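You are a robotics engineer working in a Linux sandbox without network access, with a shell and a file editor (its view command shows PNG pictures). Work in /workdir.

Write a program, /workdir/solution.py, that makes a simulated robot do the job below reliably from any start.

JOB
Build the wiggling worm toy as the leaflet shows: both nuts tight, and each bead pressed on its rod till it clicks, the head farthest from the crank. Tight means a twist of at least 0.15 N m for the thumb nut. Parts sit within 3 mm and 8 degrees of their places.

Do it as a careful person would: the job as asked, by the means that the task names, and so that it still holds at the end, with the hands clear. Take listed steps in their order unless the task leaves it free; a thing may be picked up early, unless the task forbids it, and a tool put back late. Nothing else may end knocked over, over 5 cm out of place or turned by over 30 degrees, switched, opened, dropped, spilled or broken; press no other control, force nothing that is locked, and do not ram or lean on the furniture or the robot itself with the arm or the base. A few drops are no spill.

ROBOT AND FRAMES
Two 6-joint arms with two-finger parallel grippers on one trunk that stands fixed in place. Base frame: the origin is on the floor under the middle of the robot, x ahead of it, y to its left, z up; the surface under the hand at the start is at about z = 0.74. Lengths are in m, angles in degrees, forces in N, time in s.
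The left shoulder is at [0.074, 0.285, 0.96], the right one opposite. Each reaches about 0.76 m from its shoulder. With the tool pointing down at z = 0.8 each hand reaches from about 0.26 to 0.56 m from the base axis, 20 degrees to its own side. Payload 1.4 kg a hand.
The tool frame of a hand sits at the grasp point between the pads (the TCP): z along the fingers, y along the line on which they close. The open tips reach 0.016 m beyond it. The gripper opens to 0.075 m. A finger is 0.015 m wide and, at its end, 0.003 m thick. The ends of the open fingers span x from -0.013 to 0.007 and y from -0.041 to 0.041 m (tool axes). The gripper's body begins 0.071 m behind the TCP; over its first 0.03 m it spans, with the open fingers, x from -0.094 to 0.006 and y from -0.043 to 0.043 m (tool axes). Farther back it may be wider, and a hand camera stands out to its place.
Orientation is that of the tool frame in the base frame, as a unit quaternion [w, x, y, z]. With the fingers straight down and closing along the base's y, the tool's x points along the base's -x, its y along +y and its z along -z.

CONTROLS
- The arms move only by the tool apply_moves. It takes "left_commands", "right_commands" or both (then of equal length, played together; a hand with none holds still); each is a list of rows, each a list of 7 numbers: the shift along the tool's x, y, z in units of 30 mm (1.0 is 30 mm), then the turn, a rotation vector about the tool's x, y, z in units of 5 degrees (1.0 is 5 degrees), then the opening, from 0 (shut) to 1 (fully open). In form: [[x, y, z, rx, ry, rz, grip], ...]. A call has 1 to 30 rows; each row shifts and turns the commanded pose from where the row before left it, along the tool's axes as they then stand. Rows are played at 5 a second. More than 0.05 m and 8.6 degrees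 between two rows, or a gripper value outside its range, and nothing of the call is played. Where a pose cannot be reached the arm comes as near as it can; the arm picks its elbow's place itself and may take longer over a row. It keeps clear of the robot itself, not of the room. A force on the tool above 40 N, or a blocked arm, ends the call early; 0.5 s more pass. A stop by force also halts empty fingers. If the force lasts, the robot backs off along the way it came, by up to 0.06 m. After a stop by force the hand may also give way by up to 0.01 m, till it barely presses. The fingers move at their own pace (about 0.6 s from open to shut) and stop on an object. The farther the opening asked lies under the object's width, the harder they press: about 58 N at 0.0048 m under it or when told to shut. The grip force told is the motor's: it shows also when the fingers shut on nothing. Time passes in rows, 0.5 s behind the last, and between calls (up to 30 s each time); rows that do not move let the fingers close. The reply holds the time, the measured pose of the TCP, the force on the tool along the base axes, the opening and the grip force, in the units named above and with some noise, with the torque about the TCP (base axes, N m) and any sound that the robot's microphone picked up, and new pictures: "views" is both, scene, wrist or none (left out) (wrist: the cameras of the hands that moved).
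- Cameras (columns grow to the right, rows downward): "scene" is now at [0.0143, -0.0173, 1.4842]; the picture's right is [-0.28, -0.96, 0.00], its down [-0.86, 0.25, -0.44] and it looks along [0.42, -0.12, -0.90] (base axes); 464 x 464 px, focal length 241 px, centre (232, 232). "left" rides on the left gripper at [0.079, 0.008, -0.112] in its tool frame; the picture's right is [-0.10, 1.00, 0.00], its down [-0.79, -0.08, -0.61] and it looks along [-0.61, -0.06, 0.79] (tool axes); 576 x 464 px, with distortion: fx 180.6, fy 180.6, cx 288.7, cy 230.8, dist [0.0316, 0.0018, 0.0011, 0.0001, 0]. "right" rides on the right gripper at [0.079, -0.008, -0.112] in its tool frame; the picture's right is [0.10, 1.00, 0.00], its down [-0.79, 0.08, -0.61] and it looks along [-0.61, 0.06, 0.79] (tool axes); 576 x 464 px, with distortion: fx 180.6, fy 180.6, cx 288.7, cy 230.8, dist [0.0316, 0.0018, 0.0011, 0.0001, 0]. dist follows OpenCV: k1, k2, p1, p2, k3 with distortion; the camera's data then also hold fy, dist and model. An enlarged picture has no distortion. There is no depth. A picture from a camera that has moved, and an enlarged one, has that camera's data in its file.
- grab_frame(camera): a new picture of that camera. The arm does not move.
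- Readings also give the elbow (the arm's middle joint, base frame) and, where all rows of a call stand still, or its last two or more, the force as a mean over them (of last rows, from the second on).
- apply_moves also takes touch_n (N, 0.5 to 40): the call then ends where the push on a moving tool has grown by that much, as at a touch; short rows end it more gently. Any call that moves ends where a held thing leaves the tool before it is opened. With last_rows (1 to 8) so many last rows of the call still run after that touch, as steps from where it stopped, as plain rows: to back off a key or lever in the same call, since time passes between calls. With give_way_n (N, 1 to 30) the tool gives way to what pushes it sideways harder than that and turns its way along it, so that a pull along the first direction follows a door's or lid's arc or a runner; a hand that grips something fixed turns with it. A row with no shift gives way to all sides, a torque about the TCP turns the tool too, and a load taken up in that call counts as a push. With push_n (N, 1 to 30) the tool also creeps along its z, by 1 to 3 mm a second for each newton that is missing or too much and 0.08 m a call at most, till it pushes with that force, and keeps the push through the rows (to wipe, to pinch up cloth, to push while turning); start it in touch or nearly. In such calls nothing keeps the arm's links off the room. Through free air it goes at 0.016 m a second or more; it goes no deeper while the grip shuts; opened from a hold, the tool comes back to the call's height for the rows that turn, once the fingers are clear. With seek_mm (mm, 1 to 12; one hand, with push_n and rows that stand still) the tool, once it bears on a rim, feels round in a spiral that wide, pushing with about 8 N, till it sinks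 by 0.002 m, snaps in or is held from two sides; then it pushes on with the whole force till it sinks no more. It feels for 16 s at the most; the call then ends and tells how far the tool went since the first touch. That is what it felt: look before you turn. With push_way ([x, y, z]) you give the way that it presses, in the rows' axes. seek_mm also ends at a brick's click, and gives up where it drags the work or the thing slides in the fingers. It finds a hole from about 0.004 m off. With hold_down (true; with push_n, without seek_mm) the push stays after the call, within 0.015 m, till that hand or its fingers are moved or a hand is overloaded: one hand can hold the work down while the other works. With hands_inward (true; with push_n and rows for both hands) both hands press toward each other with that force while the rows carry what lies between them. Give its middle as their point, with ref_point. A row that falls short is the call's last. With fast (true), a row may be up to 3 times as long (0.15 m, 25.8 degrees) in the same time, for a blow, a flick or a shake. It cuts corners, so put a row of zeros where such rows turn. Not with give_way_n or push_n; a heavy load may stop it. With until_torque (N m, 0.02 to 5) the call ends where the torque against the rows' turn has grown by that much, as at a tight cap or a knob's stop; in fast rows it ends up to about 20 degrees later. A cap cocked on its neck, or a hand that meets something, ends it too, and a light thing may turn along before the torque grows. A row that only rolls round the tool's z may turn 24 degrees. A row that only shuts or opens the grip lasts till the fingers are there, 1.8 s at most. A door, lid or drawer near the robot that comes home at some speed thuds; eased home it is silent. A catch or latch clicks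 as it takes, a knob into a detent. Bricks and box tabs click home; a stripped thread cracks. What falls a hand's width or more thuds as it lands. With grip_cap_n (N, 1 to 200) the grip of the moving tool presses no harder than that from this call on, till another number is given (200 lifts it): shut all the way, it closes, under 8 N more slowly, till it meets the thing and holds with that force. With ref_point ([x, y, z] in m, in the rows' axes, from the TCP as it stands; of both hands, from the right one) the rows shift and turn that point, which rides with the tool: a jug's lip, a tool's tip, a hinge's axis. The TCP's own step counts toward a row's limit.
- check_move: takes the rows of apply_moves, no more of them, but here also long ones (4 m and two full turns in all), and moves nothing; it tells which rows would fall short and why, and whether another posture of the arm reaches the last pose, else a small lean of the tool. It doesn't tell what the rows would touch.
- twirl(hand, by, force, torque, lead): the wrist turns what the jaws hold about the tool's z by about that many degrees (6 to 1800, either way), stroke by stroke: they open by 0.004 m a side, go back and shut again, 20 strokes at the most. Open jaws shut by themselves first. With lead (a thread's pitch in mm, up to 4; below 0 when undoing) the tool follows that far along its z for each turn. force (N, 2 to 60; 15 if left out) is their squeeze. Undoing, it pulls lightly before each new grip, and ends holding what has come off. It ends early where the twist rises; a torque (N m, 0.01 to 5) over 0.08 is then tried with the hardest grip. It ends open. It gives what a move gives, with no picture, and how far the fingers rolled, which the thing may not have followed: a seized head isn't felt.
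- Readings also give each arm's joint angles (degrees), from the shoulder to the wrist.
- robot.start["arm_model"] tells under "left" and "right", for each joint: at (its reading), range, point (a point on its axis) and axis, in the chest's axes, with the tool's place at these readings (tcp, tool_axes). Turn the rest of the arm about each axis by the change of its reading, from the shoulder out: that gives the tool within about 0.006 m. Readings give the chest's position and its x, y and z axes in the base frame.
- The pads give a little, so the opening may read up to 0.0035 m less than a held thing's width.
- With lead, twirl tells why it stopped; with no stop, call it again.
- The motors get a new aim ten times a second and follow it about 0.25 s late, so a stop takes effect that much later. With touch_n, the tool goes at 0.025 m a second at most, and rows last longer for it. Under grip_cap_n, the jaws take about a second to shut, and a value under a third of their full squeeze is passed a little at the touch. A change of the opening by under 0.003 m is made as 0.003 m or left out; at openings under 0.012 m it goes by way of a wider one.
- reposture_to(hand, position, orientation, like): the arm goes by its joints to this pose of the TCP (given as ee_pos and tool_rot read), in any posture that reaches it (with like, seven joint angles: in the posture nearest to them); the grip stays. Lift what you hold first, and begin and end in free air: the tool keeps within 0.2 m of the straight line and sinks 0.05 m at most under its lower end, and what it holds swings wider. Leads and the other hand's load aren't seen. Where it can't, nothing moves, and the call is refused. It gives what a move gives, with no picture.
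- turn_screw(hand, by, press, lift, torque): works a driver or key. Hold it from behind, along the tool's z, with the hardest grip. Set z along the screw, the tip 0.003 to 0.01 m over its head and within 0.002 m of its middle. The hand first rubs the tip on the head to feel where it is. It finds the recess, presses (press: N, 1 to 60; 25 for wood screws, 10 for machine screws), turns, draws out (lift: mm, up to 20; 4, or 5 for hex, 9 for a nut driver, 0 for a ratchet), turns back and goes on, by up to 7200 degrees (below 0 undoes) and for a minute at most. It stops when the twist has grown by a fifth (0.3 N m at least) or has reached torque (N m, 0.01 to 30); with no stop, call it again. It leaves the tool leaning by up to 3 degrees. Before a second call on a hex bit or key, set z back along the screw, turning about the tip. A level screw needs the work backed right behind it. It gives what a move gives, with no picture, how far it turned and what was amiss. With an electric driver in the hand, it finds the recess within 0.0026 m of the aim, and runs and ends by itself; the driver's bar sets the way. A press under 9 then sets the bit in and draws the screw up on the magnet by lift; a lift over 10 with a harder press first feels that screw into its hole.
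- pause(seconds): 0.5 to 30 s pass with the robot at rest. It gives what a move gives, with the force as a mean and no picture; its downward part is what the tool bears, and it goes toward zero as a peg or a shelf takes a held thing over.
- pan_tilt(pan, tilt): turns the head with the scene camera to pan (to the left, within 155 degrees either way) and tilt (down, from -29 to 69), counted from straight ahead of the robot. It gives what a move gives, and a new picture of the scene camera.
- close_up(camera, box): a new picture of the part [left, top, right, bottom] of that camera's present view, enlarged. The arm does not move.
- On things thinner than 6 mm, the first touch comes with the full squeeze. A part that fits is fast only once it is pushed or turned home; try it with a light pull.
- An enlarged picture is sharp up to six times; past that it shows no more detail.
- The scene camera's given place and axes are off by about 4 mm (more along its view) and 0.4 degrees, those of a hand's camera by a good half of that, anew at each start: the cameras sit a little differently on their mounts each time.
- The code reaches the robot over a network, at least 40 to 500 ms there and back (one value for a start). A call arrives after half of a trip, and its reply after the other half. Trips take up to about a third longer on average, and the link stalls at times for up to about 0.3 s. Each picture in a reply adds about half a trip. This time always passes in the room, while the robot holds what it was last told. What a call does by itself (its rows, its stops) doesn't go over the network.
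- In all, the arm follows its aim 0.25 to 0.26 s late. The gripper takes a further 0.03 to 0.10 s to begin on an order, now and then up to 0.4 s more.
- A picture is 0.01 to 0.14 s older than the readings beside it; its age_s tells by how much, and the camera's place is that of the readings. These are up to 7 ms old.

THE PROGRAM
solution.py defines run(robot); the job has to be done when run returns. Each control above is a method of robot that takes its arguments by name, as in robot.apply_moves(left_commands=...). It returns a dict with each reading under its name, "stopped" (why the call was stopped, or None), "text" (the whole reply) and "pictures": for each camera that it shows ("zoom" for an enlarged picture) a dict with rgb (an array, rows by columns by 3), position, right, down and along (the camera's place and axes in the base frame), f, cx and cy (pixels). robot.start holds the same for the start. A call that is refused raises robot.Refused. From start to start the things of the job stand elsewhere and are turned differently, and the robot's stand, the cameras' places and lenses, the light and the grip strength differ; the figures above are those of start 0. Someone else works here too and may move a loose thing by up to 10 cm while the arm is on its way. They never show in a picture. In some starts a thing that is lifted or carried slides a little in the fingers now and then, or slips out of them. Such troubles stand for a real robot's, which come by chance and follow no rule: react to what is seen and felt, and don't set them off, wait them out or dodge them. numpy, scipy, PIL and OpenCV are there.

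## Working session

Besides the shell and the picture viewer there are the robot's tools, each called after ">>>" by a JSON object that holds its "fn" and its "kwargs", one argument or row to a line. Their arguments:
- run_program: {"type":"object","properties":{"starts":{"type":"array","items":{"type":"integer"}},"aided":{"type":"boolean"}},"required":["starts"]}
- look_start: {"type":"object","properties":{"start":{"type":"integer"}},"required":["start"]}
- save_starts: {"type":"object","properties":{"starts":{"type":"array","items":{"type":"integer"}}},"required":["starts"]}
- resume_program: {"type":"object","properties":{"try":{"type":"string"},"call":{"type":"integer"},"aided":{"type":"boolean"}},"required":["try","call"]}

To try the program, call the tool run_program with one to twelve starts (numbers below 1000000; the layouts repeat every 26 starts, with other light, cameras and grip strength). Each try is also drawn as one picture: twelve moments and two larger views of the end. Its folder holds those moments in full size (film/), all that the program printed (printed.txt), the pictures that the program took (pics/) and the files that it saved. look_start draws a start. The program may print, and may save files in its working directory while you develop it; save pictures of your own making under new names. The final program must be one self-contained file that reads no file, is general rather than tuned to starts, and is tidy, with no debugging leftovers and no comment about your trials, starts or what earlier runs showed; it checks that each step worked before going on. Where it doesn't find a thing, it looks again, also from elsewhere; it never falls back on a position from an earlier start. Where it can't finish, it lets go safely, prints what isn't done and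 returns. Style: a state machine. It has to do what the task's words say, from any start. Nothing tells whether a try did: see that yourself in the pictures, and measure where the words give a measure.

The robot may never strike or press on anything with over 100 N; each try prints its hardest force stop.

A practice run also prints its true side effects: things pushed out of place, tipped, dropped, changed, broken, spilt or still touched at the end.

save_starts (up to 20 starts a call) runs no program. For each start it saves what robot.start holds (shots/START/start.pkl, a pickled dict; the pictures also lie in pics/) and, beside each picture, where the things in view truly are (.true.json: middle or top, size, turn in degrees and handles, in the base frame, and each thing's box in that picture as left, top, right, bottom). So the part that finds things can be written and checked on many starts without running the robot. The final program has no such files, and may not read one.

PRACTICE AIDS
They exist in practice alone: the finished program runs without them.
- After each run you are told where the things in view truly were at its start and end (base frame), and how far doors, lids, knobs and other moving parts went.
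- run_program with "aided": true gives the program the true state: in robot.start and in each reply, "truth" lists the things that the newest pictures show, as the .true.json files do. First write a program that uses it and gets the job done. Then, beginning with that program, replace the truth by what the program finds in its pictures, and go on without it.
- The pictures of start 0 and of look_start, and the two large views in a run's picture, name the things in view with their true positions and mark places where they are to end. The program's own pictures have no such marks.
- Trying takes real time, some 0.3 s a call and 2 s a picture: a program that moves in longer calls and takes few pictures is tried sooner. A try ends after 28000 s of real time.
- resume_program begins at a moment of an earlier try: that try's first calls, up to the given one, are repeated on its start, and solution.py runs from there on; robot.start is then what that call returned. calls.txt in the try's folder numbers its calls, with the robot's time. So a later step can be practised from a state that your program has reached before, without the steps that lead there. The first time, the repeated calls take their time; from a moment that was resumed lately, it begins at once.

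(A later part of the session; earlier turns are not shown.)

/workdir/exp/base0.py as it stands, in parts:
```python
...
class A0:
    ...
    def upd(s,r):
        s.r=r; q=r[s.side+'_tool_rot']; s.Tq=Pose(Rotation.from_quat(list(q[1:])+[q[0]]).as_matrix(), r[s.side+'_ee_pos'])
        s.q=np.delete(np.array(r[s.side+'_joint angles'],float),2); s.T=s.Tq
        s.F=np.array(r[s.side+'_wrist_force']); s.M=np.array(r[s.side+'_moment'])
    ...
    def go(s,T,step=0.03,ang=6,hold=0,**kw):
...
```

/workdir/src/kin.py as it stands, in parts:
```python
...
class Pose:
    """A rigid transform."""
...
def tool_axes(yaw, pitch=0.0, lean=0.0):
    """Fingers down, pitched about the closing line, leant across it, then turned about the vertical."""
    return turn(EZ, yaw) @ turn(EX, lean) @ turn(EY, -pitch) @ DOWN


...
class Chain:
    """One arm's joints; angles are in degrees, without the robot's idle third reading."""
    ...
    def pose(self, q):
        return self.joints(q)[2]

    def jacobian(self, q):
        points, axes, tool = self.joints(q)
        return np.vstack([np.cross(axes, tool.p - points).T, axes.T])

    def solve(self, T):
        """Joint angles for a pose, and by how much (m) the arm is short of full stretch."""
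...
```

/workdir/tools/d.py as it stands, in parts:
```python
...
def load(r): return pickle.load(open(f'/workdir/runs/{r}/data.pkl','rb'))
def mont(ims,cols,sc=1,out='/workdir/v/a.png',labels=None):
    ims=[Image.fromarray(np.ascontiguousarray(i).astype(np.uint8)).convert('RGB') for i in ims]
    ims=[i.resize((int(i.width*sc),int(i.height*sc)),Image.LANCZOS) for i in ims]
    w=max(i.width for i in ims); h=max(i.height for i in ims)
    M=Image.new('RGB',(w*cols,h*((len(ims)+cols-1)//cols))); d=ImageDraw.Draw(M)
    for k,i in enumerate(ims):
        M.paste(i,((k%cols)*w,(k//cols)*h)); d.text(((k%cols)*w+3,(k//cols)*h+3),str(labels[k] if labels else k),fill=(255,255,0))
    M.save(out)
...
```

```bash
cd /workdir && cat tools/d.py exp/base0.py exp/e4.py && cat tools/t10.py
```

```text
import pickle,sys,numpy as np,cv2
from PIL import Image,ImageDraw
np.set_printoptions(precision=2,suppress=True,linewidth=200)
def load(r): return pickle.load(open(f'/workdir/runs/{r}/data.pkl','rb'))
def mont(ims,cols,sc=1,out='/workdir/v/a.png',labels=None):
    ims=[Image.fromarray(np.ascontiguousarray(i).astype(np.uint8)).convert('RGB') for i in ims]
    ims=[i.resize((int(i.width*sc),int(i.height*sc)),Image.LANCZOS) for i in ims]
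    w=max(i.width for i in ims); h=max(i.height for i in ims)
    M=Image.new('RGB',(w*cols,h*((len(ims)+cols-1)//cols))); d=ImageDraw.Draw(M)
    for k,i in enumerate(ims):
        M.paste(i,((k%cols)*w,(k//cols)*h)); d.text(((k%cols)*w+3,(k//cols)*h+3),str(labels[k] if labels else k),fill=(255,255,0))
    M.save(out)
def draw(view,fit=None,pts=None,sc=2,crop=None):
    im=cv2.resize(view.rgb,None,fx=sc,fy=sc,interpolation=cv2.INTER_CUBIC)
    def dot(p,c): cv2.circle(im,tuple(int(round(x)) for x in np.clip((np.array(p)+.5)*sc*8-4,-1e5,1e5)),10,c,-1,cv2.LINE_AA,3)
    if pts is not None:
        for p in view.project(pts): dot(p,(255,0,255))
    if fit is not None and fit.count:
        k=0
        for v,rows,found in fit.marks:
            if v is view:
                for p,g in zip(found,fit.good[k:]): dot(p,(0,255,255) if g else (255,0,0))
            k+=len(rows)
    if crop is not None:
        u,v=view.project(crop[0])*sc; h=crop[1]; im=cv2.getRectSubPix(im,(2*h,2*h),(float(u),float(v)))
    return im

import time, pickle
class A0:
    def __init__(s, robot, side):
        s.robot=robot; s.side=side; s.ch=Chain(side); s.upd(robot.start); s.cmd=s.T; s.grip=1.0
    def upd(s,r):
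        s.r=r; q=r[s.side+'_tool_rot']; s.Tq=Pose(Rotation.from_quat(list(q[1:])+[q[0]]).as_matrix(), r[s.side+'_ee_pos'])
        s.q=np.delete(np.array(r[s.side+'_joint angles'],float),2); s.T=s.Tq
        s.F=np.array(r[s.side+'_wrist_force']); s.M=np.array(r[s.side+'_moment'])
    def rows(s,T,step=0.03,ang=6,hold=0):
        d,a=s.cmd.gap(T); n=int(max(1,np.ceil(d/step),np.ceil(a/ang))); out=[];P=s.cmd
        for i in range(1,n+1):
            Q=s.cmd.towards(T,i/n); D=P.inv()@Q; P=Q
            out.append([*(D.p/0.03),*(np.degrees(rotvec(D.R))/5),s.grip])
        return [[float(x) for x in r] for r in out]+[[0,0,0,0,0,0,s.grip]]*hold
    def go(s,T,step=0.03,ang=6,hold=0,**kw):
        rows=s.rows(T,step,ang,hold)
        while rows:
            k=dict(kw)
            if len(rows)>30: k.pop('views',None)
            s.upd(s.robot.apply_moves(**{s.side+'_commands':rows[:30]},**k)); rows=rows[30:]
            if s.r['stopped']: print('STOP',s.r['stopped']); break
        s.cmd=T
        return s.r
    def show(s,tag=''):
        print(tag,'t',s.r['t'],'dp',(s.T.p-s.cmd.p)*1e3,'dr',np.degrees(rotvec(s.T.R@s.cmd.R.T)),'dq',s.ch.solve(s.T)[0]-s.ch.solve(s.cmd)[0],'F',s.F,'M',s.M)
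np.set_printoptions(precision=2,suppress=True,linewidth=200)
import sys
def run(robot):
    sys.stdout=open('log.txt','w',buffering=1)
    a=A0(robot,'right'); b=A0(robot,'left')
    data=[]
    def snap(arm,cam,box=None,tag=''):
        r=robot.grab_frame(camera=cam) if box is None else robot.close_up(camera=cam,box=box)
        p=dict(list(r['pictures'].values())[0]); p['cam']=cam; p['box']=box; p['tag']=tag
        if arm: p['q']=arm.q; p['T']=(arm.T.R,arm.T.p); p['w']=arm.r[arm.side+'_gripper_width']
        data.append(p); return p
    card=[t for t in robot.start['truth'] if t['name']=='grass card'][0]['centre']
    c=np.array([card[0]-0.1,card[1],0.749])
    a.go(Pose(tool_axes(-15,20),(0.28,-0.36,1.10)),hold=2); b.go(Pose(tool_axes(15,20),(0.28,0.36,1.10)),hold=2)
    for arm in (a,b): snap(arm,arm.side,[208,180,368,308],'finger')
    robot.pan_tilt(pan=float(np.degrees(np.arctan2(c[1],c[0]))),tilt=float(np.degrees(np.arctan2(0.73,c[0]))))
    p=snap(None,'scene'); p['toy']=c
    def box(X,f):
        d=X-p['position']; u=p['cx']+p['f']*(d@p['right'])/(d@p['along']); v=p['cy']+p['f']*(d@p['down'])/(d@p['along']); h=232*p['f']/f
        return [float(x) for x in (u-h,v-h,u+h,v+h)]
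    snap(None,'scene',box(c,450),'over')
    for dx in (-0.11,0.1):
        for dy in (-0.3,-0.06,0.18): snap(None,'scene',box(c+[dx,dy,0],1100),'tile')
    for arm,sg in ((a,1),(b,-1)):
        home=arm.cmd
        for (x,y,z,yaw,pitch) in [(max(c[0]-.1,.32),c[1]-.25*sg,.96,0,0)]+([(c[0]-.03,c[1]-.3,.92,0,25)] if sg>0 else []):
            arm.go(Pose(tool_axes(yaw,pitch),(x,y,z)),hold=3); snap(arm,arm.side,[128,10,448,266],'wide')
        snap(arm,arm.side,[208,180,368,308],'finger')
        arm.grip=0.3; arm.go(arm.cmd,hold=4); snap(arm,arm.side,[208,180,368,308],'finger')
        arm.go(home)
    if abs(c[0]-0.41)<0.01 and abs(c[1]-0.037)<0.01:
        a.grip=0.1
        b.go(Pose(tool_axes(-90,40),(0.36,0.06,0.93)),hold=3)
        for yaw,pitch in ((0,0),(90,0),(-60,0)):
            a.go(Pose(tool_axes(yaw,pitch),(0.36,-0.10,0.88)),hold=3)
            snap(a,'right',[128,10,448,266],'h2h'); snap(b,'left',[128,10,448,266],'h2h'); snap(b,'left',[208,130,368,258],'h2h')
    pickle.dump(data,open('data.pkl','wb'))
from d import *
exec(''.join(open(f'../src/{n}.py').read() for n in ('kin','view','fit')))
S=[0,1,4,6,7,8,9,11,13,17,18,20]
H=[]
for s in S:
    D=load(f'007_start{s}')
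    for side in ('right','left'):
        P=[p for p in D if p['tag']=='finger' and p['cam']==side]; V=[View(p) for p in P]
        M=[Pose(*p['T']).inv()@v.told for p,v in zip(P,V)]
        m=Pose(Rotation.from_matrix([m.R for m in M]).mean().as_matrix(),np.mean([m.p for m in M],0))
        for v,p in zip(V,P): v.pose=m; v.width=p['w']; v.d=np.zeros(3)
        H.append(V)
def outline(g,w):
    g=g*1e3
    outer=np.array([(6.5,g[0],15),(6.5,g[1],g[2]),(6.5,g[3],-32)])/1e3
    inner=np.array([(6.5,0,16),(-5,g[4],16),(-13,g[5],g[6]),(-30,g[7],g[8])])/1e3
    O=np.vstack([edge(a,b,n) for L,N in ((outer,(12,12)),(inner,(5,6,12))) for a,b,n in zip(L,L[1:],N)]+[edge(vec(.0065,.0005,.016),vec(.0065,.0021,.016),4)])
    O[:,1]+=w/2
    return np.vstack([O,O*[1,-1,1,1,-1,1]])
def dark(v):
    ref=v.sample(v.project(np.array([(0.0065,s*(v.width/2+.006),z) for s in (-1,1) for z in (-.02,-.025,-.03)])),v.val)
    return (v.val<np.median(ref)*1.35+0.03)&(v.sat<0.33)
g=vec(2.7,7,-9,17,0,.2,8,.6,-8)/1e3
for it in range(3):
    sh=[]
    for V in H:
        def shape(x,v): O=outline(g,v.width); O[:,:3]+=x; return O,np.ones(len(O),bool)
        f=max((Fit(V,shape,x0,[.01]*3,[.004,.003,.002,.001,.0005,.0003],dark) for x0 in ([V[0].d] if it else [vec(0,y,0) for y in (-.004,0,.004)])),key=lambda f:f.share)
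        for v in V: v.d=f.x
        sh.append(f.share)
    def shape(x,v): O=outline(x,v.width); O[:,:3]+=v.d; return O,np.ones(len(O),bool)
    f=Fit(sum(H,[]),shape,g,[.003]*9,[.001,.0005,.0003],dark); g=f.x; d=np.array([V[0].d for V in H])*1e3
    print(g*1e3,f.share,d.mean(0),d.std(0))
print(np.array(sh)); print(d.T)
```

```bash
cd /workdir && cat tools/t11.py tools/t3.py; ls runs; ls start0/pics
```

```text
from d import *
import time
exec(''.join(open(f'../src/{n}.py').read() for n in ('kin','view','fit','kit','find')))
ims=[];T=[]
for s in [0,1,4,6,7,8,9,11,13,17,18,20]:
    D=load(f'007_start{s}'); t=time.time()
    over=View(D[3]); V=[View(p) for p in D if p['tag']=='tile']
    toy=rough_toy(over); mat=find_mat(V,toy.p); P,_=fit_grid(V,mat,over.told,.01,.5)
    for v in V+[over]: v.pose=P; v.block(np.array([(x,y,.893) for x in (0,.156) for y in (-.42,.42)]))
    toy=rough_toy(over); r0=mat.inv()@toy
    f=fit_part(V,toy,'frame',toy,mm(10,8,6,4,3,2,1,.7),(.01,.01,1e-6),(1e-4,1e-4,3)); toy=f.pose; r=mat.inv()@toy
    print(s,'toy',r0.p[:2]*1e3,np.degrees(rotvec(r0.R)[2:]),r.p[:2]*1e3,np.degrees(rotvec(r.R)[2:]),round(f.share,2),end=' ')
    c=fit_part(V,toy,'card',toy@Pose(None,CARD_START),ROUGH[2:],.002,2); print('card',(toy.inv()@c.pose.p)*1e3,round(c.share,2),end=' ')
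    b=find_bar(V,toy); print('bar',b and (b.pose.p*1e3,round(angle(b.pose.R[:,2],EZ)),round(b.share,2).item()))
    print('    ',end='')
    for k in ('nut','grey','blue','head'):
        F=find_round(V,toy,k); print(k,len(F),np.array([f.share for f in F]),[round(angle(f.pose.R[:,2],EZ)) for f in F] if k=='nut' else '',end=' ')
    print(round(time.time()-t,1))
from d import *
from scipy.optimize import least_squares
exec(''.join(open(f'../src/{n}.py').read() for n in ('kin','view','fit')))
def grav(ch,q):
    P,A,T=ch.joints(q)
    ms=[(1.47,(P[1]+P[2])/2,2),(0.98,(P[2]+P[3])/2,3),(0.47,(P[3]+P[4])/2,4),(0.4,P[4],5),(0.6,T@[-0.044,0,-0.09],6)]
    t=np.zeros(6)
    for m,c,n in ms:
        for j in range(n): t[j]+=A[j]@np.cross(c-P[j],-9.81*m*EZ)
    return t
for run in ('005_start15','005_start2'):
  D=load(run)
  for side in ('right','left'):
    ch=Chain(side); S=[p for p in D if p['cam']==side and 'pose' in p][:-4]
    M=[Pose(*p['T']).inv()@View(p).told for p in S]
    mount=Pose(Rotation.from_matrix([m.R for m in M]).mean().as_matrix(),np.mean([m.p for m in M],0))
    Q=[ch.solve(View(p).told@mount.inv())[0] for p in S]; G=[grav(ch,q) for q in Q]
    def res(x,pr=True):
        o=[]
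        for p,q,g in zip(S,Q,G):
            C=(ch.pose(q+x[:6]+x[6:12]*g+x[21:27]*np.tanh(g/0.05))@Pose(rot(x[15:18]/57.3),x[12:15]/1e3)@mount).shifted(x[18:21]/1e3)
            T=C@mount.inv(); Tm=Pose(p['pose'][0],p['pose'][1]+D[0]['mat'])@mount.inv()
            o.append(np.r_[(Tm.p-T.p)*1e3,np.degrees(rotvec(Tm.R@T.R.T))*4] if pr else ch.solve(Tm)[0]-ch.solve(T)[0])
        return np.r_[np.ravel(o),x/sig*0.2] if pr else np.array(o)
    sig=np.array([3]*6+[1]*6+[2]*3+[.2]*3+[8,8,1]+[.3]*6)
    x=least_squares(res,np.zeros(27)).x
    print(run,side,'mount',mount.p*1e3,np.degrees(rotvec(mount.R)),'\n off',x[:6],'comp',x[6:12],'bl',x[21:],'\n cam',x[12:18],'base',x[18:21],'rms',res(x)[:-27].reshape(-1,6).std(0))
    if run[-1]=='2': print(np.c_[res(x,False),G][:10])
003_start0
004_start2
005_start15
005_start2
006_start12
006_start15
006_start2
007_start0
007_start1
007_start11
007_start13
007_start17
007_start18
007_start20
007_start4
007_start6
007_start7
007_start8
007_start9
000_left.json
000_left.png
000_right.json
000_right.png
000_scene.json
000_scene.png
```

View /workdir/start0/pics/000_scene.png

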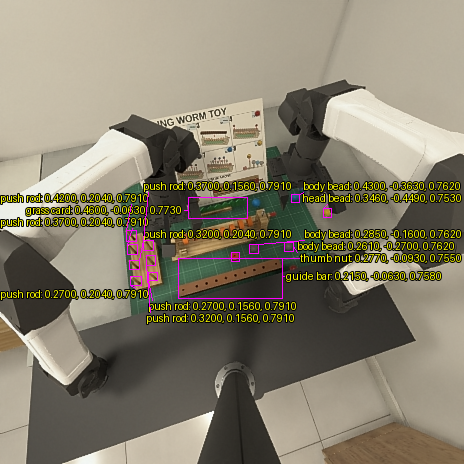

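```bash
cd /workdir/tools && python3 -c "
from d import *
D=load('007_start9')
print([(i,p['tag'],p['cam']) for i,p in enumerate(D)])
mont([D[3]['rgb']]+[p['rgb'] for p in D if p['tag']=='wide'],2,1.2)
"
```

```text
[(0, 'finger', 'right'), (1, 'finger', 'left'), (2, '', 'scene'), (3, 'over', 'scene'), (4, 'tile', 'scene'), (5, 'tile', 'scene'), (6, 'tile', 'scene'), (7, 'tile', 'scene'), (8, 'tile', 'scene'), (9, 'tile', 'scene'), (10, 'wide', 'right'), (11, 'wide', 'right'), (12, 'finger', 'right'), (13, 'finger', 'right'), (14, 'wide', 'left'), (15, 'finger', 'left'), (16, 'finger', 'left')]
```

View /workdir/v/a.png

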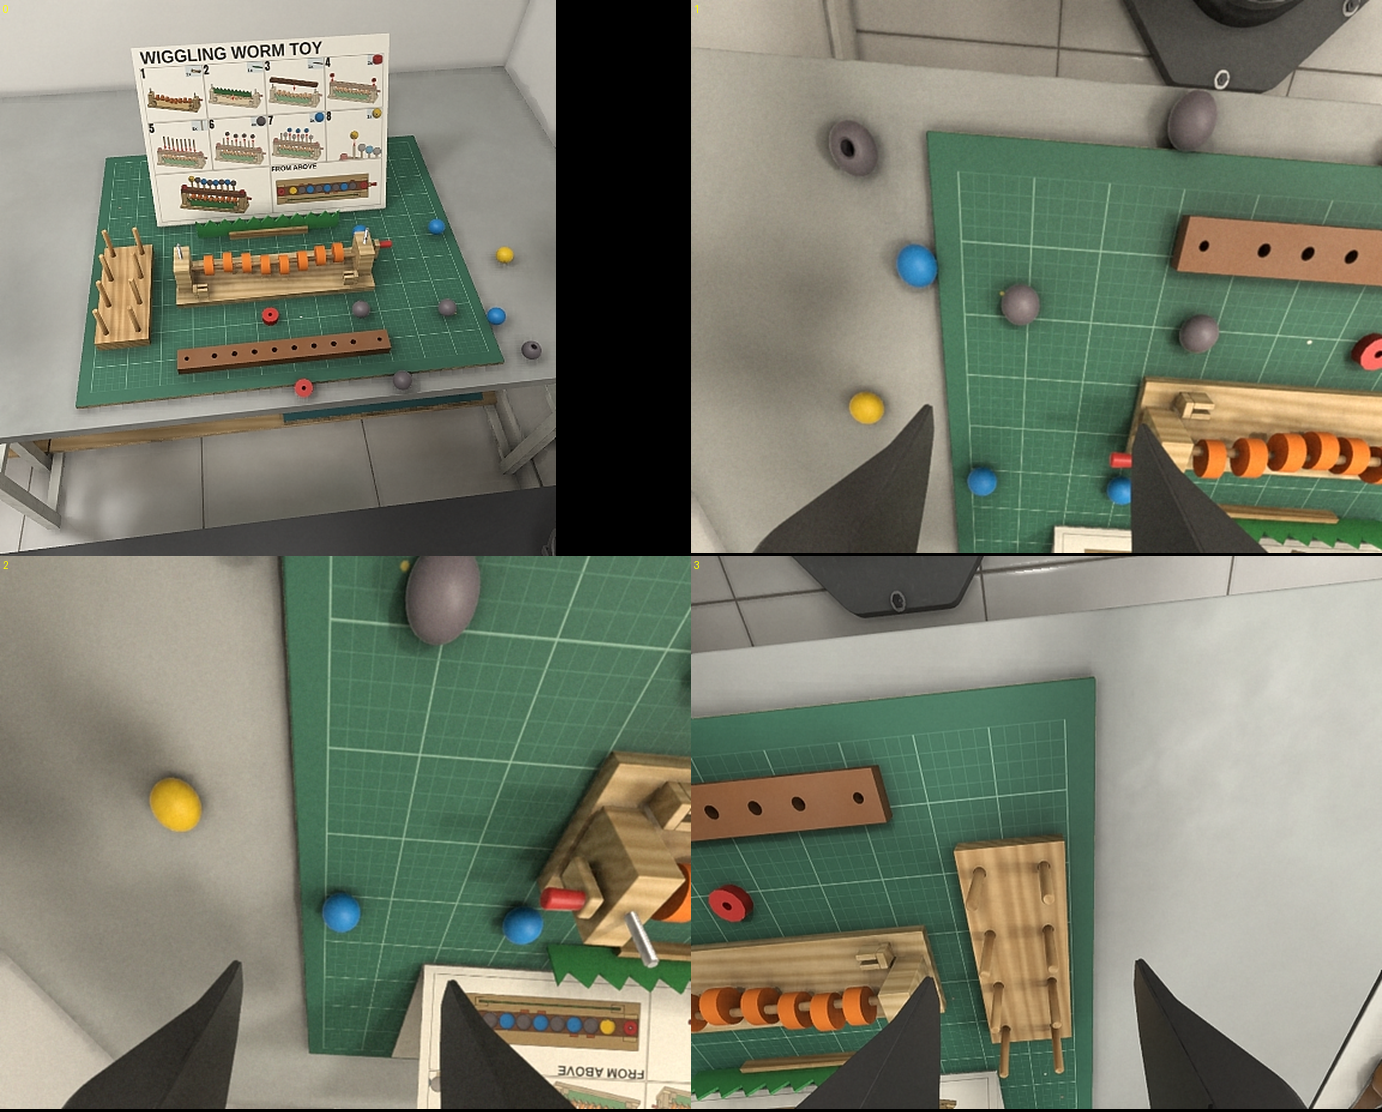

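```bash
cd /workdir && cat > exp/e5.py <<'EOF'
import sys
def run(robot):
    sys.stdout=open('log.txt','w',buffering=1)
    rng=np.random.default_rng(1)
    data=[]
    for side,sg in (('right',1),('left',-1)):
        a=A0(robot,side)
        if side=='left': a.upd(robot.pause(seconds=.5)); 
        for P in (Pose(tool_axes(10*sg,30),(0.50,-0.3*sg,1.0)),Pose(tool_axes(-20*sg,10),(0.34,-0.36*sg,0.93))):
            a.go(P,hold=2); q0=a.ch.solve(P)[0]; q=q0.copy()
            def rec(tag):
                data.append(dict(side=side,tag=tag,qc=a.ch.solve(a.cmd)[0],q=a.ch.solve(a.T)[0],qr=a.q,F=a.F,M=a.M,t=a.r['t']))
            rec('start')
            for size,n in ((0.15,14),(-0.15,20),(0.4,8),(-0.4,8),(1.5,3),(-1.5,3)):
                for k in range(n):
                    q=q+size*np.array([1,1,-1,1,1,1]); a.go(a.ch.pose(q),step=.045,ang=8,hold=2); rec(size)
            for k in range(25):
                q=q0+rng.normal(0,1.5,6); a.go(a.ch.pose(q),step=.004,ang=1,hold=2); rec('rand')
    print(a.r['text'])
    pickle.dump(data,open('data.pkl','wb'))
EOF
cat src/kin.py exp/base0.py exp/e5.py > solution.py
```

```text
(no output)
```

>>> {"fn": "run_program", "kwargs": {
  "starts": [0,3],
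  "aided": true
}}

```text
start 0: the program ran to its end; ended at 554 s after 329 calls; force stops 0; side effects: none; picture: runs/008_start0/film.png
truly, at the start (base frame, m): guide bar middle [0.215, -0.063, 0.758], turned -90.0 degrees; grass card middle [0.46, -0.063, 0.773], turned -90.0 degrees; push rod middle [0.27, 0.204, 0.791], turned -90.0 degrees; push rod middle [0.32, 0.204, 0.791], turned -90.0 degrees; push rod middle [0.37, 0.204, 0.791], turned -90.0 degrees; push rod middle [0.42, 0.204, 0.791], turned -90.0 degrees; push rod middle [0.27, 0.156, 0.791], turned -90.0 degrees; push rod middle [0.32, 0.156, 0.791], turned -90.0 degrees; push rod middle [0.37, 0.156, 0.791], turned -90.0 degrees; push rod middle [0.42, 0.156, 0.791], turned -90.0 degrees; thumb nut middle [0.277, -0.093, 0.755], turned 32.0 degrees; thumb nut middle [0.184, -0.257, 0.755], turned -65.0 degrees; head bead middle [0.346, -0.449, 0.753], turned 133.0 degrees; body bead middle [0.261, -0.27, 0.762], turned 123.0 degrees; body bead middle [0.43, -0.363, 0.762], turned -90.0 degrees; body bead middle [0.285, -0.16, 0.762], turned 21.0 degrees
truly, at the end (base frame, m): guide bar middle [0.215, -0.063, 0.758], turned -90.0 degrees; grass card middle [0.46, -0.063, 0.773], turned -90.0 degrees; push rod middle [0.27, 0.204, 0.791], turned -90.0 degrees; push rod middle [0.32, 0.204, 0.791], turned -90.0 degrees; push rod middle [0.37, 0.204, 0.791], turned -90.0 degrees; push rod middle [0.42, 0.204, 0.791], turned -90.0 degrees; push rod middle [0.27, 0.156, 0.791], turned -90.0 degrees; push rod middle [0.32, 0.156, 0.791], turned -90.0 degrees; push rod middle [0.37, 0.156, 0.791], turned -90.0 degrees; push rod middle [0.42, 0.156, 0.791], turned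 -90.0 degrees; thumb nut middle [0.277, -0.093, 0.755], turned 32.0 degrees; thumb nut middle [0.184, -0.257, 0.755], turned -65.0 degrees; head bead middle [0.346, -0.449, 0.753], turned 133.0 degrees; body bead middle [0.261, -0.27, 0.762], turned 123.0 degrees; body bead middle [0.43, -0.363, 0.762], turned -90.0 degrees; body bead middle [0.285, -0.16, 0.762], turned 21.0 degrees

start 3: the program ran to its end; ended at 493 s after 329 calls; force stops 0; side effects: none; picture: runs/008_start3/film.png
truly, at the start (base frame, m): guide bar middle [0.365, -0.113, 0.758], turned -90.0 degrees; grass card middle [0.61, -0.113, 0.773], turned -90.0 degrees; push rod middle [0.42, 0.154, 0.791], turned -90.0 degrees; push rod middle [0.47, 0.154, 0.791], turned -90.0 degrees; push rod middle [0.52, 0.154, 0.791], turned -90.0 degrees; push rod middle [0.57, 0.154, 0.791], turned -90.0 degrees; push rod middle [0.42, 0.106, 0.791], turned -90.0 degrees; push rod middle [0.47, 0.106, 0.791], turned -90.0 degrees; push rod middle [0.52, 0.106, 0.791], turned -90.0 degrees; push rod middle [0.57, 0.106, 0.791], turned -90.0 degrees; thumb nut middle [0.307, -0.144, 0.752], turned 114.0 degrees; thumb nut middle [0.412, -0.302, 0.755], turned -62.0 degrees; head bead middle [0.567, -0.435, 0.762], turned 17.0 degrees; body bead middle [0.35, -0.339, 0.762], turned -157.0 degrees; body bead middle [0.622, -0.413, 0.762], turned -77.0 degrees; body bead middle [0.326, -0.407, 0.762], turned -161.0 degrees
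truly, at the end (base frame, m): guide bar middle [0.365, -0.113, 0.758], turned -90.0 degrees; grass card middle [0.61, -0.113, 0.773], turned -90.0 degrees; push rod middle [0.42, 0.154, 0.791], turned -90.0 degrees; push rod middle [0.47, 0.154, 0.791], turned -90.0 degrees; push rod middle [0.42, 0.106, 0.791], turned -90.0 degrees; push rod middle [0.47, 0.106, 0.791], turned -90.0 degrees; thumb nut middle [0.307, -0.144, 0.752], turned 114.0 degrees; thumb nut middle [0.412, -0.302, 0.755], turned -62.0 degrees; head bead middle [0.567, -0.435, 0.762], turned 17.0 degrees; body bead middle [0.35, -0.339, 0.762], turned -157.0 degrees; body bead middle [0.622, -0.413, 0.762], turned -77.0 degrees; body bead middle [0.326, -0.407, 0.762], turned -161.0 degrees; body bead middle [0.405, -0.443, 0.762], turned -20.0 degrees; body bead middle [0.433, -0.154, 0.762], turned -61.0 degrees; body bead middle [0.591, -0.329, 0.762], turned -23.0 degrees; body bead middle [0.45, -0.413, 0.762], turned -90.0 degrees
```

```bash
cd /workdir/tools && cat ../runs/008_start0/log.txt && cat > t12.py <<'EOF'
from d import *
exec(open('../src/kin.py').read())
for run in ('008_start0','008_start3'):
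    D=load(run)
    for side in ('right','left'):
        ch=Chain(side); S=[d for d in D if d['side']==side]
        e=np.array([d['qc']-d['q'] for d in S]); tau=np.array([ch.jacobian(d['q']).T@np.r_[d['F'],d['M']] for d in S])
        k=[np.polyfit(np.radians(e[:,j]),tau[:,j],1) for j in range(6)]
        print(run,side,'K',np.array(k)[:,0],'b',np.array(k)[:,1],'res',np.array([np.std(tau[:,j]-np.polyval(k[j],np.radians(e[:,j]))) for j in range(6)]))
D=load('008_start0')
for d,p in zip(D[1:58],D): print(d['tag'],d['qc']-d['q'],d['q']-p['q'],d['F'])
EOF
python3 t12.py
```

```text
t: 554.2
left_ee_pos: [0.3346, 0.3737, 0.9363]
left_tool_rot: [0.08, -0.171, 0.982, 0.023]
left_wrist_force: [2.8, 0.7, 1.0]
left_mean force: [2.27, 0.49, 0.62]
left_moment: [-0.05, -0.02, 0.02]
left_gripper_width: 0.075
left_gripper_force: 0.0
left_joint angles: [-14.7, 4.3, 0.0, 109.2, 57.1, 91.9, 4.8]
left_elbow: [0.0991, 0.31, 1.2231]
right_ee_pos: [0.3399, -0.366, 0.937]
right_tool_rot: [0.085, 0.174, 0.98, -0.037]
right_wrist_force: [0.4, -0.7, 0.4]
right_mean force: [-0.03, -0.24, 0.74]
right_moment: [0.05, 0.01, 0.0]
right_gripper_width: 0.075
right_gripper_force: 0.1
right_joint angles: [-12.2, 4.5, 0.0, 108.9, 56.8, 93.9, 7.6]
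right_elbow: [0.1002, -0.309, 1.2232]
left joints allow a turn about the tool's z of: [130.0, -120.0]
chest position: [-0.0001, 0.0001, 0.96]
chest axes: [[1.0, 0.0, 0.0], [0.0, 1.0, 0.0], [0.0, 0.0, 1.0]]
head pan, tilt: [-16.0, 63.8]
008_start0 right K [-15.77   8.47 -42.71  20.84   3.4   -4.17] b [-0.01  0.03  0.13  0.08 -0.   -0.  ] res [0.18 0.27 0.53 0.4  0.09 0.04]
008_start0 left K [-22.03  10.29 -63.8   39.43   4.48  -3.98] b [ 0.06  0.11  0.23  0.15 -0.01  0.01] res [0.2  0.27 0.5  0.4  0.09 0.04]
008_start3 right K [-20.63  12.35 -54.59  18.36   5.02  -3.28] b [-0.04  0.04  0.06  0.05  0.   -0.01] res [0.19 0.26 0.48 0.39 0.09 0.04]
008_start3 left K [-19.09  16.89 -53.08  26.58   3.78  -3.76] b [ 0.04  0.05  0.02  0.01 -0.01  0.01] res [0.17 0.27 0.5  0.41 0.09 0.04]
0.15 [-0.07  0.09  0.18 -0.33 -0.02  0.07] [-0.16  0.09 -0.11 -0.08 -0.09 -0.13] [-0.7  0.   1.2]
0.15 [-0.08  0.28 -0.09 -0.08  0.05  0.08] [ 0.16 -0.04  0.12 -0.1   0.08  0.14] [ 1.3 -0.2  0.9]
0.15 [ 0.07  0.17 -0.04 -0.09  0.1   0.38] [ 0.    0.26 -0.2   0.16  0.1  -0.15] [3.5 0.5 1.3]
0.15 [ 0.04  0.34 -0.27  0.14  0.05  0.4 ] [ 0.18 -0.02  0.08 -0.08  0.2   0.13] [-0.8 -0.2  0.2]
0.15 [ 0.2   0.34 -0.39  0.18  0.18  0.1 ] [-0.01  0.15 -0.02  0.11  0.02  0.45] [-1.2  0.3 -0.2]
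0.15 [ 0.17  0.46 -0.48  0.3   0.36  0.06] [ 0.18  0.03 -0.06  0.02 -0.02  0.19] [-0.9  0.4 -0.2]
0.15 [ 0.24  0.    0.04 -0.18  0.34  0.32] [ 0.07  0.61 -0.67  0.64  0.16 -0.1 ] [-2.   0.2 -0.7]
0.15 [ 0.17  0.22 -0.25  0.06  0.28  0.3 ] [ 0.22 -0.07  0.14 -0.1   0.22  0.17] [-0.5 -0.1  0.3]
0.15 [ 0.15  0.37 -0.38  0.2   0.35  0.3 ] [ 0.17 -0.   -0.02  0.01  0.08  0.15] [-0.4  0.2 -0.7]
0.15 [ 0.15  0.21 -0.25  0.06  0.12  0.15] [ 0.15  0.31 -0.28  0.29  0.38  0.29] [-2.6  0.4 -1.9]
0.15 [ 0.15  0.38 -0.41  0.21  0.2   0.18] [ 0.14 -0.02  0.01  0.    0.07  0.13] [-1.   0.1  1. ]
0.15 [ 0.14  0.55 -0.59  0.37  0.3   0.3 ] [ 0.16 -0.02  0.03 -0.01  0.05  0.03] [-1.4 -0.5 -0.2]
0.15 [ 0.19  0.01  0.06 -0.16  0.25  0.4 ] [ 0.11  0.69 -0.8   0.68  0.2   0.05] [-1.9  0.2 -1.2]
0.15 [ 0.23  0.14 -0.05 -0.02  0.39  0.57] [ 0.1   0.03 -0.04  0.01  0.02 -0.02] [-2.  -0.6 -0.7]
-0.15 [ 0.16  0.13 -0.15  0.15  0.34  0.22] [-0.07 -0.15  0.25 -0.32 -0.1   0.2 ] [ 1.  -0.1  0.6]
-0.15 [ 0.12  0.03 -0.12  0.06  0.24  0.18] [-0.11 -0.05  0.12 -0.06 -0.05 -0.1 ] [ 0.7 -0.1  0.6]
-0.15 [-0.03 -0.12  0.03 -0.09  0.09  0.03] [0. 0. 0. 0. 0. 0.] [0.4 0.4 0.9]
-0.15 [-0.08 -0.28  0.25 -0.29 -0.15 -0.12] [-0.09  0.02 -0.07  0.05  0.09 -0.  ] [-0.4  0.5 -0.9]
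-0.15 [-0.29 -0.43  0.32 -0.24 -0.44 -0.3 ] [ 0.06 -0.    0.08 -0.2   0.13  0.03] [0.4 0.4 0.4]
-0.15 [-0.11 -0.17 -0.22  0.22 -0.1  -0.37] [-0.33 -0.41  0.69 -0.61 -0.49 -0.09] [ 2.2 -0.2  0.7]
-0.15 [-0.11 -0.23 -0.2   0.1  -0.17 -0.38] [-0.16 -0.09  0.13 -0.02 -0.07 -0.14] [1.2 0.6 0.1]
-0.15 [-0.05 -0.29 -0.02 -0.1   0.05 -0.19] [-0.2  -0.09 -0.03  0.05 -0.38 -0.34] [ 2.5 -0.8  0.9]
-0.15 [-0.06 -0.52  0.27 -0.33 -0.   -0.1 ] [-0.14  0.08 -0.14  0.07 -0.09 -0.24] [ 0.4  1.2 -0.2]
-0.15 [-0.13 -0.6   0.32 -0.45 -0.14 -0.29] [-0.09 -0.07  0.1  -0.03 -0.01  0.03] [-0.7  0.5 -1.8]
-0.15 [-0.15 -0.73  0.47 -0.63 -0.23 -0.32] [-0.13 -0.02 -0.    0.03 -0.06 -0.11] [ 0.3  0.2 -0.3]
-0.15 [-0.11 -0.44  0.26 -0.17 -0.06 -0.14] [-0.19 -0.44  0.36 -0.61 -0.32 -0.33] [2.4 0.9 0.6]
-0.15 [-0.2  -0.59  0.41 -0.32 -0.18 -0.24] [-0.06  0.   -0.    0.01 -0.03 -0.05] [ 1.2  0.6 -0.4]
-0.15 [-0.15 -0.76  0.66 -0.58 -0.2  -0.1 ] [-0.2   0.02 -0.1   0.1  -0.13 -0.29] [1.3 0.  0.2]
-0.15 [-0.08 -0.59  0.61 -0.52  0.01 -0.13] [-0.22 -0.32  0.2  -0.21 -0.36 -0.12] [ 1.3  0.3 -0.1]
-0.15 [-0.23 -0.74  0.75 -0.66 -0.17 -0.39] [-0.   -0.    0.01 -0.01  0.03  0.11] [1.9 0.6 0.4]
-0.15 [-0.07 -0.51  0.61 -0.47 -0.04  0.03] [-0.31 -0.38  0.29 -0.33 -0.28 -0.58] [ 2.  -0.1  0.4]
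-0.15 [-0.18 -0.67  0.77 -0.63 -0.17 -0.08] [-0.04  0.   -0.    0.01 -0.02 -0.04] [ 1.6  0.2 -0.1]
-0.15 [-0.24 -0.82  0.9  -0.77 -0.27 -0.15] [-0.09  0.    0.02 -0.01 -0.04 -0.08] [ 1.2 -0.3  0.5]
-0.15 [-0.15 -0.64  0.78 -0.63 -0.21 -0.36] [-0.24 -0.33  0.27 -0.28 -0.21  0.06] [ 2.9 -0.1  1.1]
0.4 [ 0.09 -0.24  0.25 -0.09  0.14  0.01] [ 0.16  0.    0.13 -0.14  0.05  0.03] [0.6 0.4 0.3]
0.4 [ 0.04  0.03  0.12 -0.13 -0.03  0.23] [ 0.45  0.13 -0.27  0.44  0.56  0.18] [-1.8 -0.5 -0.7]
0.4 [ 0.13  0.41 -0.26  0.28  0.36  0.44] [ 0.31  0.02 -0.03 -0.01  0.02  0.19] [-0.6  0.3  0. ]
0.4 [ 0.16  0.16 -0.12  0.03  0.17  0.17] [ 0.36  0.64 -0.54  0.65  0.59  0.67] [-2.1 -0.7 -0.2]
0.4 [ 0.13  0.16 -0.09  0.07  0.17  0.49] [ 0.43  0.41 -0.44  0.36  0.4   0.09] [-1.8 -0.9 -1.1]
0.4 [ 0.05  0.28 -0.25  0.21  0.03  0.3 ] [ 0.48  0.28 -0.23  0.26  0.54  0.58] [-1.4 -0.3 -0.7]
0.4 [ 0.16  0.35 -0.45  0.43  0.25  0.36] [ 0.28  0.32 -0.2   0.18  0.18  0.34] [-2.7 -0.4 -1.1]
0.4 [ 0.17  0.2  -0.05  0.02  0.12  0.14] [ 0.4   0.55 -0.8   0.81  0.53  0.62] [-2.1 -0.4 -1.4]
-0.4 [-0.15 -0.14  0.31 -0.39 -0.38 -0.27] [-0.08 -0.06  0.03  0.02  0.1   0.01] [ 0.1  0.4 -0.1]
-0.4 [-0.21 -0.47  0.4  -0.24 -0.19 -0.13] [-0.34 -0.08  0.32 -0.55 -0.6  -0.55] [1.8 0.4 0.7]
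-0.4 [-0.13 -0.59  0.51 -0.32 -0.14 -0.28] [-0.48 -0.28  0.28 -0.33 -0.45 -0.25] [3.1 0.  0.6]
-0.4 [-0.15 -0.68  0.76 -0.68 -0.14 -0.03] [-0.39 -0.31  0.15 -0.04 -0.4  -0.64] [2.2 1.  0.7]
-0.4 [-0.12 -0.8   0.96 -0.98 -0.05 -0.37] [-0.43 -0.28  0.2  -0.1  -0.5  -0.06] [1.6 1.1 0.2]
-0.4 [-0.2  -0.45  0.4  -0.48 -0.26 -0.17] [-0.31 -0.75  0.96 -0.9  -0.19 -0.6 ] [2.2 0.  0.7]
-0.4 [-0.16 -0.16 -0.1   0.1  -0.4  -0.35] [-0.44 -0.69  0.89 -0.98 -0.26 -0.22] [2.7 0.  0.7]
-0.4 [-0.1  -0.51  0.43 -0.42 -0.16 -0.21] [-0.46 -0.04 -0.13  0.12 -0.64 -0.53] [1.6 0.3 0.4]
1.5 [ 0.28  0.45 -0.29  0.13  0.45  0.3 ] [ 1.12  0.54 -0.77  0.94  0.88  0.99] [-3.1  0.1 -0.3]
1.5 [ 0.09  0.36 -0.44  0.27  0.19  0.35] [ 1.69  1.59 -1.35  1.36  1.77  1.45] [-1.6  0.1 -1.3]
1.5 [ 0.1   0.14 -0.02 -0.1   0.29  0.35] [ 1.49  1.72 -1.92  1.87  1.4   1.5 ] [-2.6 -1.1 -2.9]
-1.5 [-0.2  -0.6   0.47 -0.47 -0.19 -0.2 ] [-1.19 -0.76  1.01 -1.13 -1.02 -0.95] [2.9 1.1 0.7]
-1.5 [-0.24 -0.7   0.56 -0.56 -0.39 -0.22] [-1.47 -1.4   1.41 -1.4  -1.3  -1.48] [1.1 0.1 0.5]
-1.5 [-0.33 -0.73  0.95 -0.92 -0.52 -0.34] [-1.41 -1.47  1.11 -1.14 -1.36 -1.38] [2.1 0.3 1. ]
rand [ 0.22  0.14  0.17 -0.55  0.41  0.36] [ 0.87  1.26  0.37 -1.43  1.32  0.87] [-2.3 -0.4 -1.8]
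```

```bash
cd /workdir/tools && cat > t12.py <<'EOF'
from d import *
exec(open('../src/kin.py').read())
np.set_printoptions(precision=1)
D=load('008_start3'); ch=Chain('right')
for d,p in zip(D[1:44],D):
    C,T,C0,T0=ch.pose(d['qc']),ch.pose(d['q']),ch.pose(p['qc']),ch.pose(p['q'])
    print(d['tag'],(C.p-C0.p)*1e3,(T.p-T0.p)*1e3,(C.p-T.p)*1e3,d['qr']-p['qr'],round(d['t']-p['t'],1))
for run in ('008_start0','008_start3'):
    D=load(run)
    for side in ('right','left'):
        ch=Chain(side); S=[d for d in D if d['side']==side]
        for A in (S[:82],S[82:]):
            X=[];Y=[]
            for d,p in zip(A[1:],A):
                if d['tag'] in (.15,-.15): continue
                J=ch.jacobian(d['q'])[:3]*np.pi/180*1e3; s=np.clip((d['qc']-p['q'])/0.4,-1,1)
                X.append(np.c_[J*s,np.eye(3)]); Y.append((ch.pose(d['qc']).p-ch.pose(d['q']).p)*1e3)
            X=np.vstack(X);Y=np.concatenate(Y); k=np.linalg.lstsq(X,Y,rcond=None)[0]
            with np.printoptions(precision=2): print(run,side,k,Y.reshape(-1,3).std(0),(Y-X@k).reshape(-1,3).std(0))
EOF
python3 t12.py
```

```text
0.15 [ 0.   0.8 -0.5] [0.7 0.7 0.3] [ 0.8  0.9 -0.7] [ 0.1  0.   0.  -0.2  0.   0. ] 1.1
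0.15 [ 0.   0.8 -0.5] [0.  0.7 0.1] [ 0.9  1.1 -1.2] [0.1 0.  0.  0.  0.  0. ] 1.2
0.15 [ 0.   0.8 -0.5] [-0.   0.  -0.4] [ 0.9  1.9 -1.3] [ 0.   0.3 -0.4  0.4  0.   0. ] 1.2
0.15 [ 0.   0.8 -0.5] [ 0.2  0.4 -0.9] [ 0.7  2.3 -0.8] [ 0.   0.1  0.  -0.1  0.   0.1] 1.1
0.15 [ 0.   0.8 -0.5] [0.2 0.5 0.1] [ 0.5  2.6 -1.4] [0.  0.  0.1 0.  0.  0. ] 1.2
0.15 [ 0.   0.8 -0.5] [-0.   1.1 -1.3] [ 0.5  2.4 -0.6] [ 0.3  0.4 -0.5  0.4  0.5  0.5] 1.2
0.15 [ 0.   0.8 -0.5] [-0.2  2.1 -0.1] [ 0.8  1.1 -0.9] [0.3 0.  0.  0.  0.1 0.2] 1.2
0.15 [ 0.   0.8 -0.5] [ 0.4  0.9 -0.3] [ 0.4  1.  -1.1] [0.2 0.1 0.  0.  0.  0.1] 1.1
0.15 [ 0.   0.8 -0.5] [-0.1  0.8 -1.7] [0.5 1.1 0.2] [ 0.1  0.4 -0.4  0.5  0.2  0. ] 1.2
0.15 [ 0.   0.8 -0.5] [ 0.1  1.4 -0. ] [ 0.4  0.5 -0.3] [0.2 0.1 0.  0.  0.  0.1] 1.2
0.15 [ 0.   0.8 -0.5] [0.  0.4 0. ] [ 0.4  0.9 -0.7] [0.  0.  0.  0.  0.1 0. ] 1.1
0.15 [ 0.   0.8 -0.5] [-0.1  0.3 -1.5] [0.5 1.5 0.3] [ 0.2  0.4 -0.4  0.4  0.3  0.4] 1.2
0.15 [-0.   0.8 -0.5] [0.3 1.3 0.9] [ 0.2  1.  -1. ] [ 0.1  0.  -0.3  0.1  0.1  0.2] 1.2
0.15 [-0.   0.8 -0.5] [-0.1  1.6 -0.1] [ 0.3  0.2 -1.4] [0.3 0.  0.1 0.  0.1 0.2] 1.1
-0.15 [ 0.  -0.8  0.5] [ 0.  -0.5  0.1] [ 0.3 -0.1 -1. ] [-0.1  0.   0.   0.   0.   0. ] 1.2
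-0.15 [ 0.  -0.8  0.5] [0. 0. 0.] [ 0.3 -0.9 -0.6] [0. 0. 0. 0. 0. 0.] 1.2
-0.15 [-0.  -0.8  0.5] [-0.  -1.6 -0.8] [ 0.3 -0.2  0.7] [-0.2  0.   0.1 -0.1 -0.1 -0.1] 1.2
-0.15 [-0.  -0.8  0.5] [-0.6  0.2 -1.7] [ 0.9 -1.2  2.8] [ 0.  -0.2  0.7 -0.5  0.1  0. ] 1.1
-0.15 [-0.  -0.8  0.5] [ 0.  -0.1  0. ] [ 0.9 -1.9  3.3] [0. 0. 0. 0. 0. 0.] 1.2
-0.15 [-0.  -0.8  0.5] [ 0.5 -2.   1.2] [ 0.4 -0.8  2.5] [-0.4 -0.2  0.1 -0.2 -0.3 -0.2] 1.2
-0.15 [-0.  -0.8  0.5] [-0.1 -1.7 -0. ] [0.5 0.1 3. ] [-0.2  0.  -0.1  0.  -0.1 -0.2] 1.1
-0.15 [-0.  -0.8  0.5] [0.8 0.1 0.1] [-0.4 -0.8  3.3] [ 0.   0.   0.1 -0.1 -0.3 -0.3] 1.2
-0.15 [-0.  -0.8  0.5] [-0.2 -1.   1.1] [-0.2 -0.7  2.7] [-0.2 -0.1  0.   0.  -0.1 -0.1] 1.2
-0.15 [-0.  -0.8  0.5] [ 0.1 -0.8  1.3] [-0.3 -0.7  1.9] [-0.1 -0.3  0.2 -0.3  0.   0. ] 1.2
-0.15 [-0.  -0.8  0.5] [ 0.   0.1 -0.2] [-0.3 -1.6  2.5] [ 0.   0.   0.   0.   0.  -0.1] 1.1
-0.15 [-0.  -0.8  0.5] [-0.1 -1.6  0. ] [-0.2 -0.8  3. ] [-0.3 -0.1  0.2 -0.2 -0.4 -0.4] 1.2
-0.15 [-0.  -0.8  0.5] [ 0.3 -0.6  0.5] [-0.6 -1.1  2.9] [-0.1 -0.1  0.   0.   0.  -0.1] 1.2
-0.15 [-0.  -0.8  0.5] [-0.2 -1.5  1.3] [-0.4 -0.4  2.1] [-0.2 -0.3  0.2 -0.3 -0.1  0. ] 1.1
-0.15 [-0.  -0.8  0.5] [-0.5 -0.9  1.1] [ 0.1 -0.3  1.5] [-0.2 -0.3  0.2 -0.1 -0.3 -0.4] 1.2
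-0.15 [-0.  -0.8  0.5] [-0.2 -0.7  0.2] [ 0.2 -0.5  1.7] [-0.1  0.   0.1  0.  -0.1 -0.1] 1.2
-0.15 [-0.  -0.8  0.5] [-0.5 -0.5  0.4] [ 0.7 -0.8  1.8] [-0.1 -0.4  0.4 -0.3 -0.1  0. ] 1.1
-0.15 [-0.  -0.8  0.5] [-0.1 -2.3 -0. ] [0.8 0.7 2.2] [-0.3  0.   0.   0.  -0.1 -0.2] 1.2
-0.15 [-0.  -0.8  0.5] [0.2 0.9 1. ] [ 0.5 -1.   1.7] [-0.1 -0.1  0.1 -0.1 -0.4 -0.2] 1.2
-0.15 [-0.  -0.8  0.5] [ 0.  -1.6  0.2] [ 0.5 -0.3  2. ] [-0.2  0.   0.   0.  -0.1 -0.2] 1.1
0.4 [ 0.1  2.2 -1.2] [ 0.4  0.8 -0.5] [0.2 1.1 1.2] [ 0.2  0.   0.  -0.1  0.1  0. ] 1.2
0.4 [ 0.1  2.2 -1.2] [0.3 2.  0.6] [-0.   1.3 -0.6] [ 0.3  0.   0.  -0.1  0.2  0.5] 1.2
0.4 [ 0.1  2.2 -1.2] [-0.3  2.7 -0.9] [ 0.4  0.9 -0.9] [ 0.4  0.4 -0.5  0.6  0.3  0.2] 1.1
0.4 [ 0.1  2.2 -1.2] [ 0.4  1.8 -1.3] [ 0.   1.3 -0.8] [ 0.4  0.3 -0.4  0.3  0.4  0.5] 1.2
0.4 [ 0.   2.2 -1.2] [-0.4  2.3 -1. ] [ 0.5  1.2 -1.1] [ 0.3  0.3 -0.2  0.3  0.3  0.2] 1.2
0.4 [ 0.   2.2 -1.2] [ 0.7  2.1 -1.2] [-0.2  1.3 -1.1] [ 0.4  0.5 -0.5  0.4  0.4  0.5] 1.2
0.4 [ 0.   2.2 -1.2] [-0.9  2.5 -1.2] [ 0.7  1.  -1.1] [ 0.5  0.4 -0.5  0.6  0.6  0.6] 1.1
0.4 [-0.   2.2 -1.2] [-0.4  2.2 -1.5] [ 1.1  1.  -0.8] [ 0.3  0.3 -0.2  0.4  0.2  0.2] 1.2
-0.4 [ 0.  -2.2  1.2] [-0.3 -1.4  0.4] [1.4 0.2 0. ] [-0.1  0.  -0.1  0.1 -0.1 -0.1] 1.2
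008_start0 right [ 0.13  0.28  0.16  0.15  0.12  0.15  0.14 -0.28  0.36] [0.75 0.88 1.91] [0.44 0.34 0.73]
008_start0 right [ 0.13  0.21  0.22  0.17  0.16  0.11  0.65 -1.13 -1.08] [1.06 0.66 0.95] [0.5  0.46 0.49]
008_start0 left [ 0.18  0.32  0.17  0.16  0.19  0.07  0.12 -0.22  0.72] [0.84 1.35 2.28] [0.54 0.52 0.83]
008_start0 left [ 0.16  0.22  0.2   0.16  0.21  0.26  0.18 -0.76  0.35] [1.03 0.84 1.  ] [0.4  0.46 0.44]
008_start3 right [ 0.1   0.3   0.18  0.15  0.15  0.33  0.1  -0.04  0.36] [0.93 0.85 2.02] [0.78 0.6  0.74]
008_start3 right [ 0.21  0.18  0.19  0.08  0.22 -0.19  1.15 -1.4  -0.7 ] [1.08 0.95 0.82] [0.68 0.66 0.51]
008_start3 left [0.16 0.31 0.2  0.15 0.23 0.31 0.19 0.15 0.16] [1.06 1.33 2.23] [0.7  0.7  1.04]
008_start3 left [ 0.16  0.23  0.2   0.16  0.3   0.83 -0.05 -0.5   0.15] [1.22 1.15 0.95] [0.55 0.85 0.56]
```

```bash
cd /workdir/tools
python3 -c "
from d import *
D=load('007_start8')
P=[p for p in D if p['tag']=='h2h' and p['cam']=='left']
mont([p['rgb'][::-1,::-1] for p in P],2,1.0)
"
```

```text
(no output)
```

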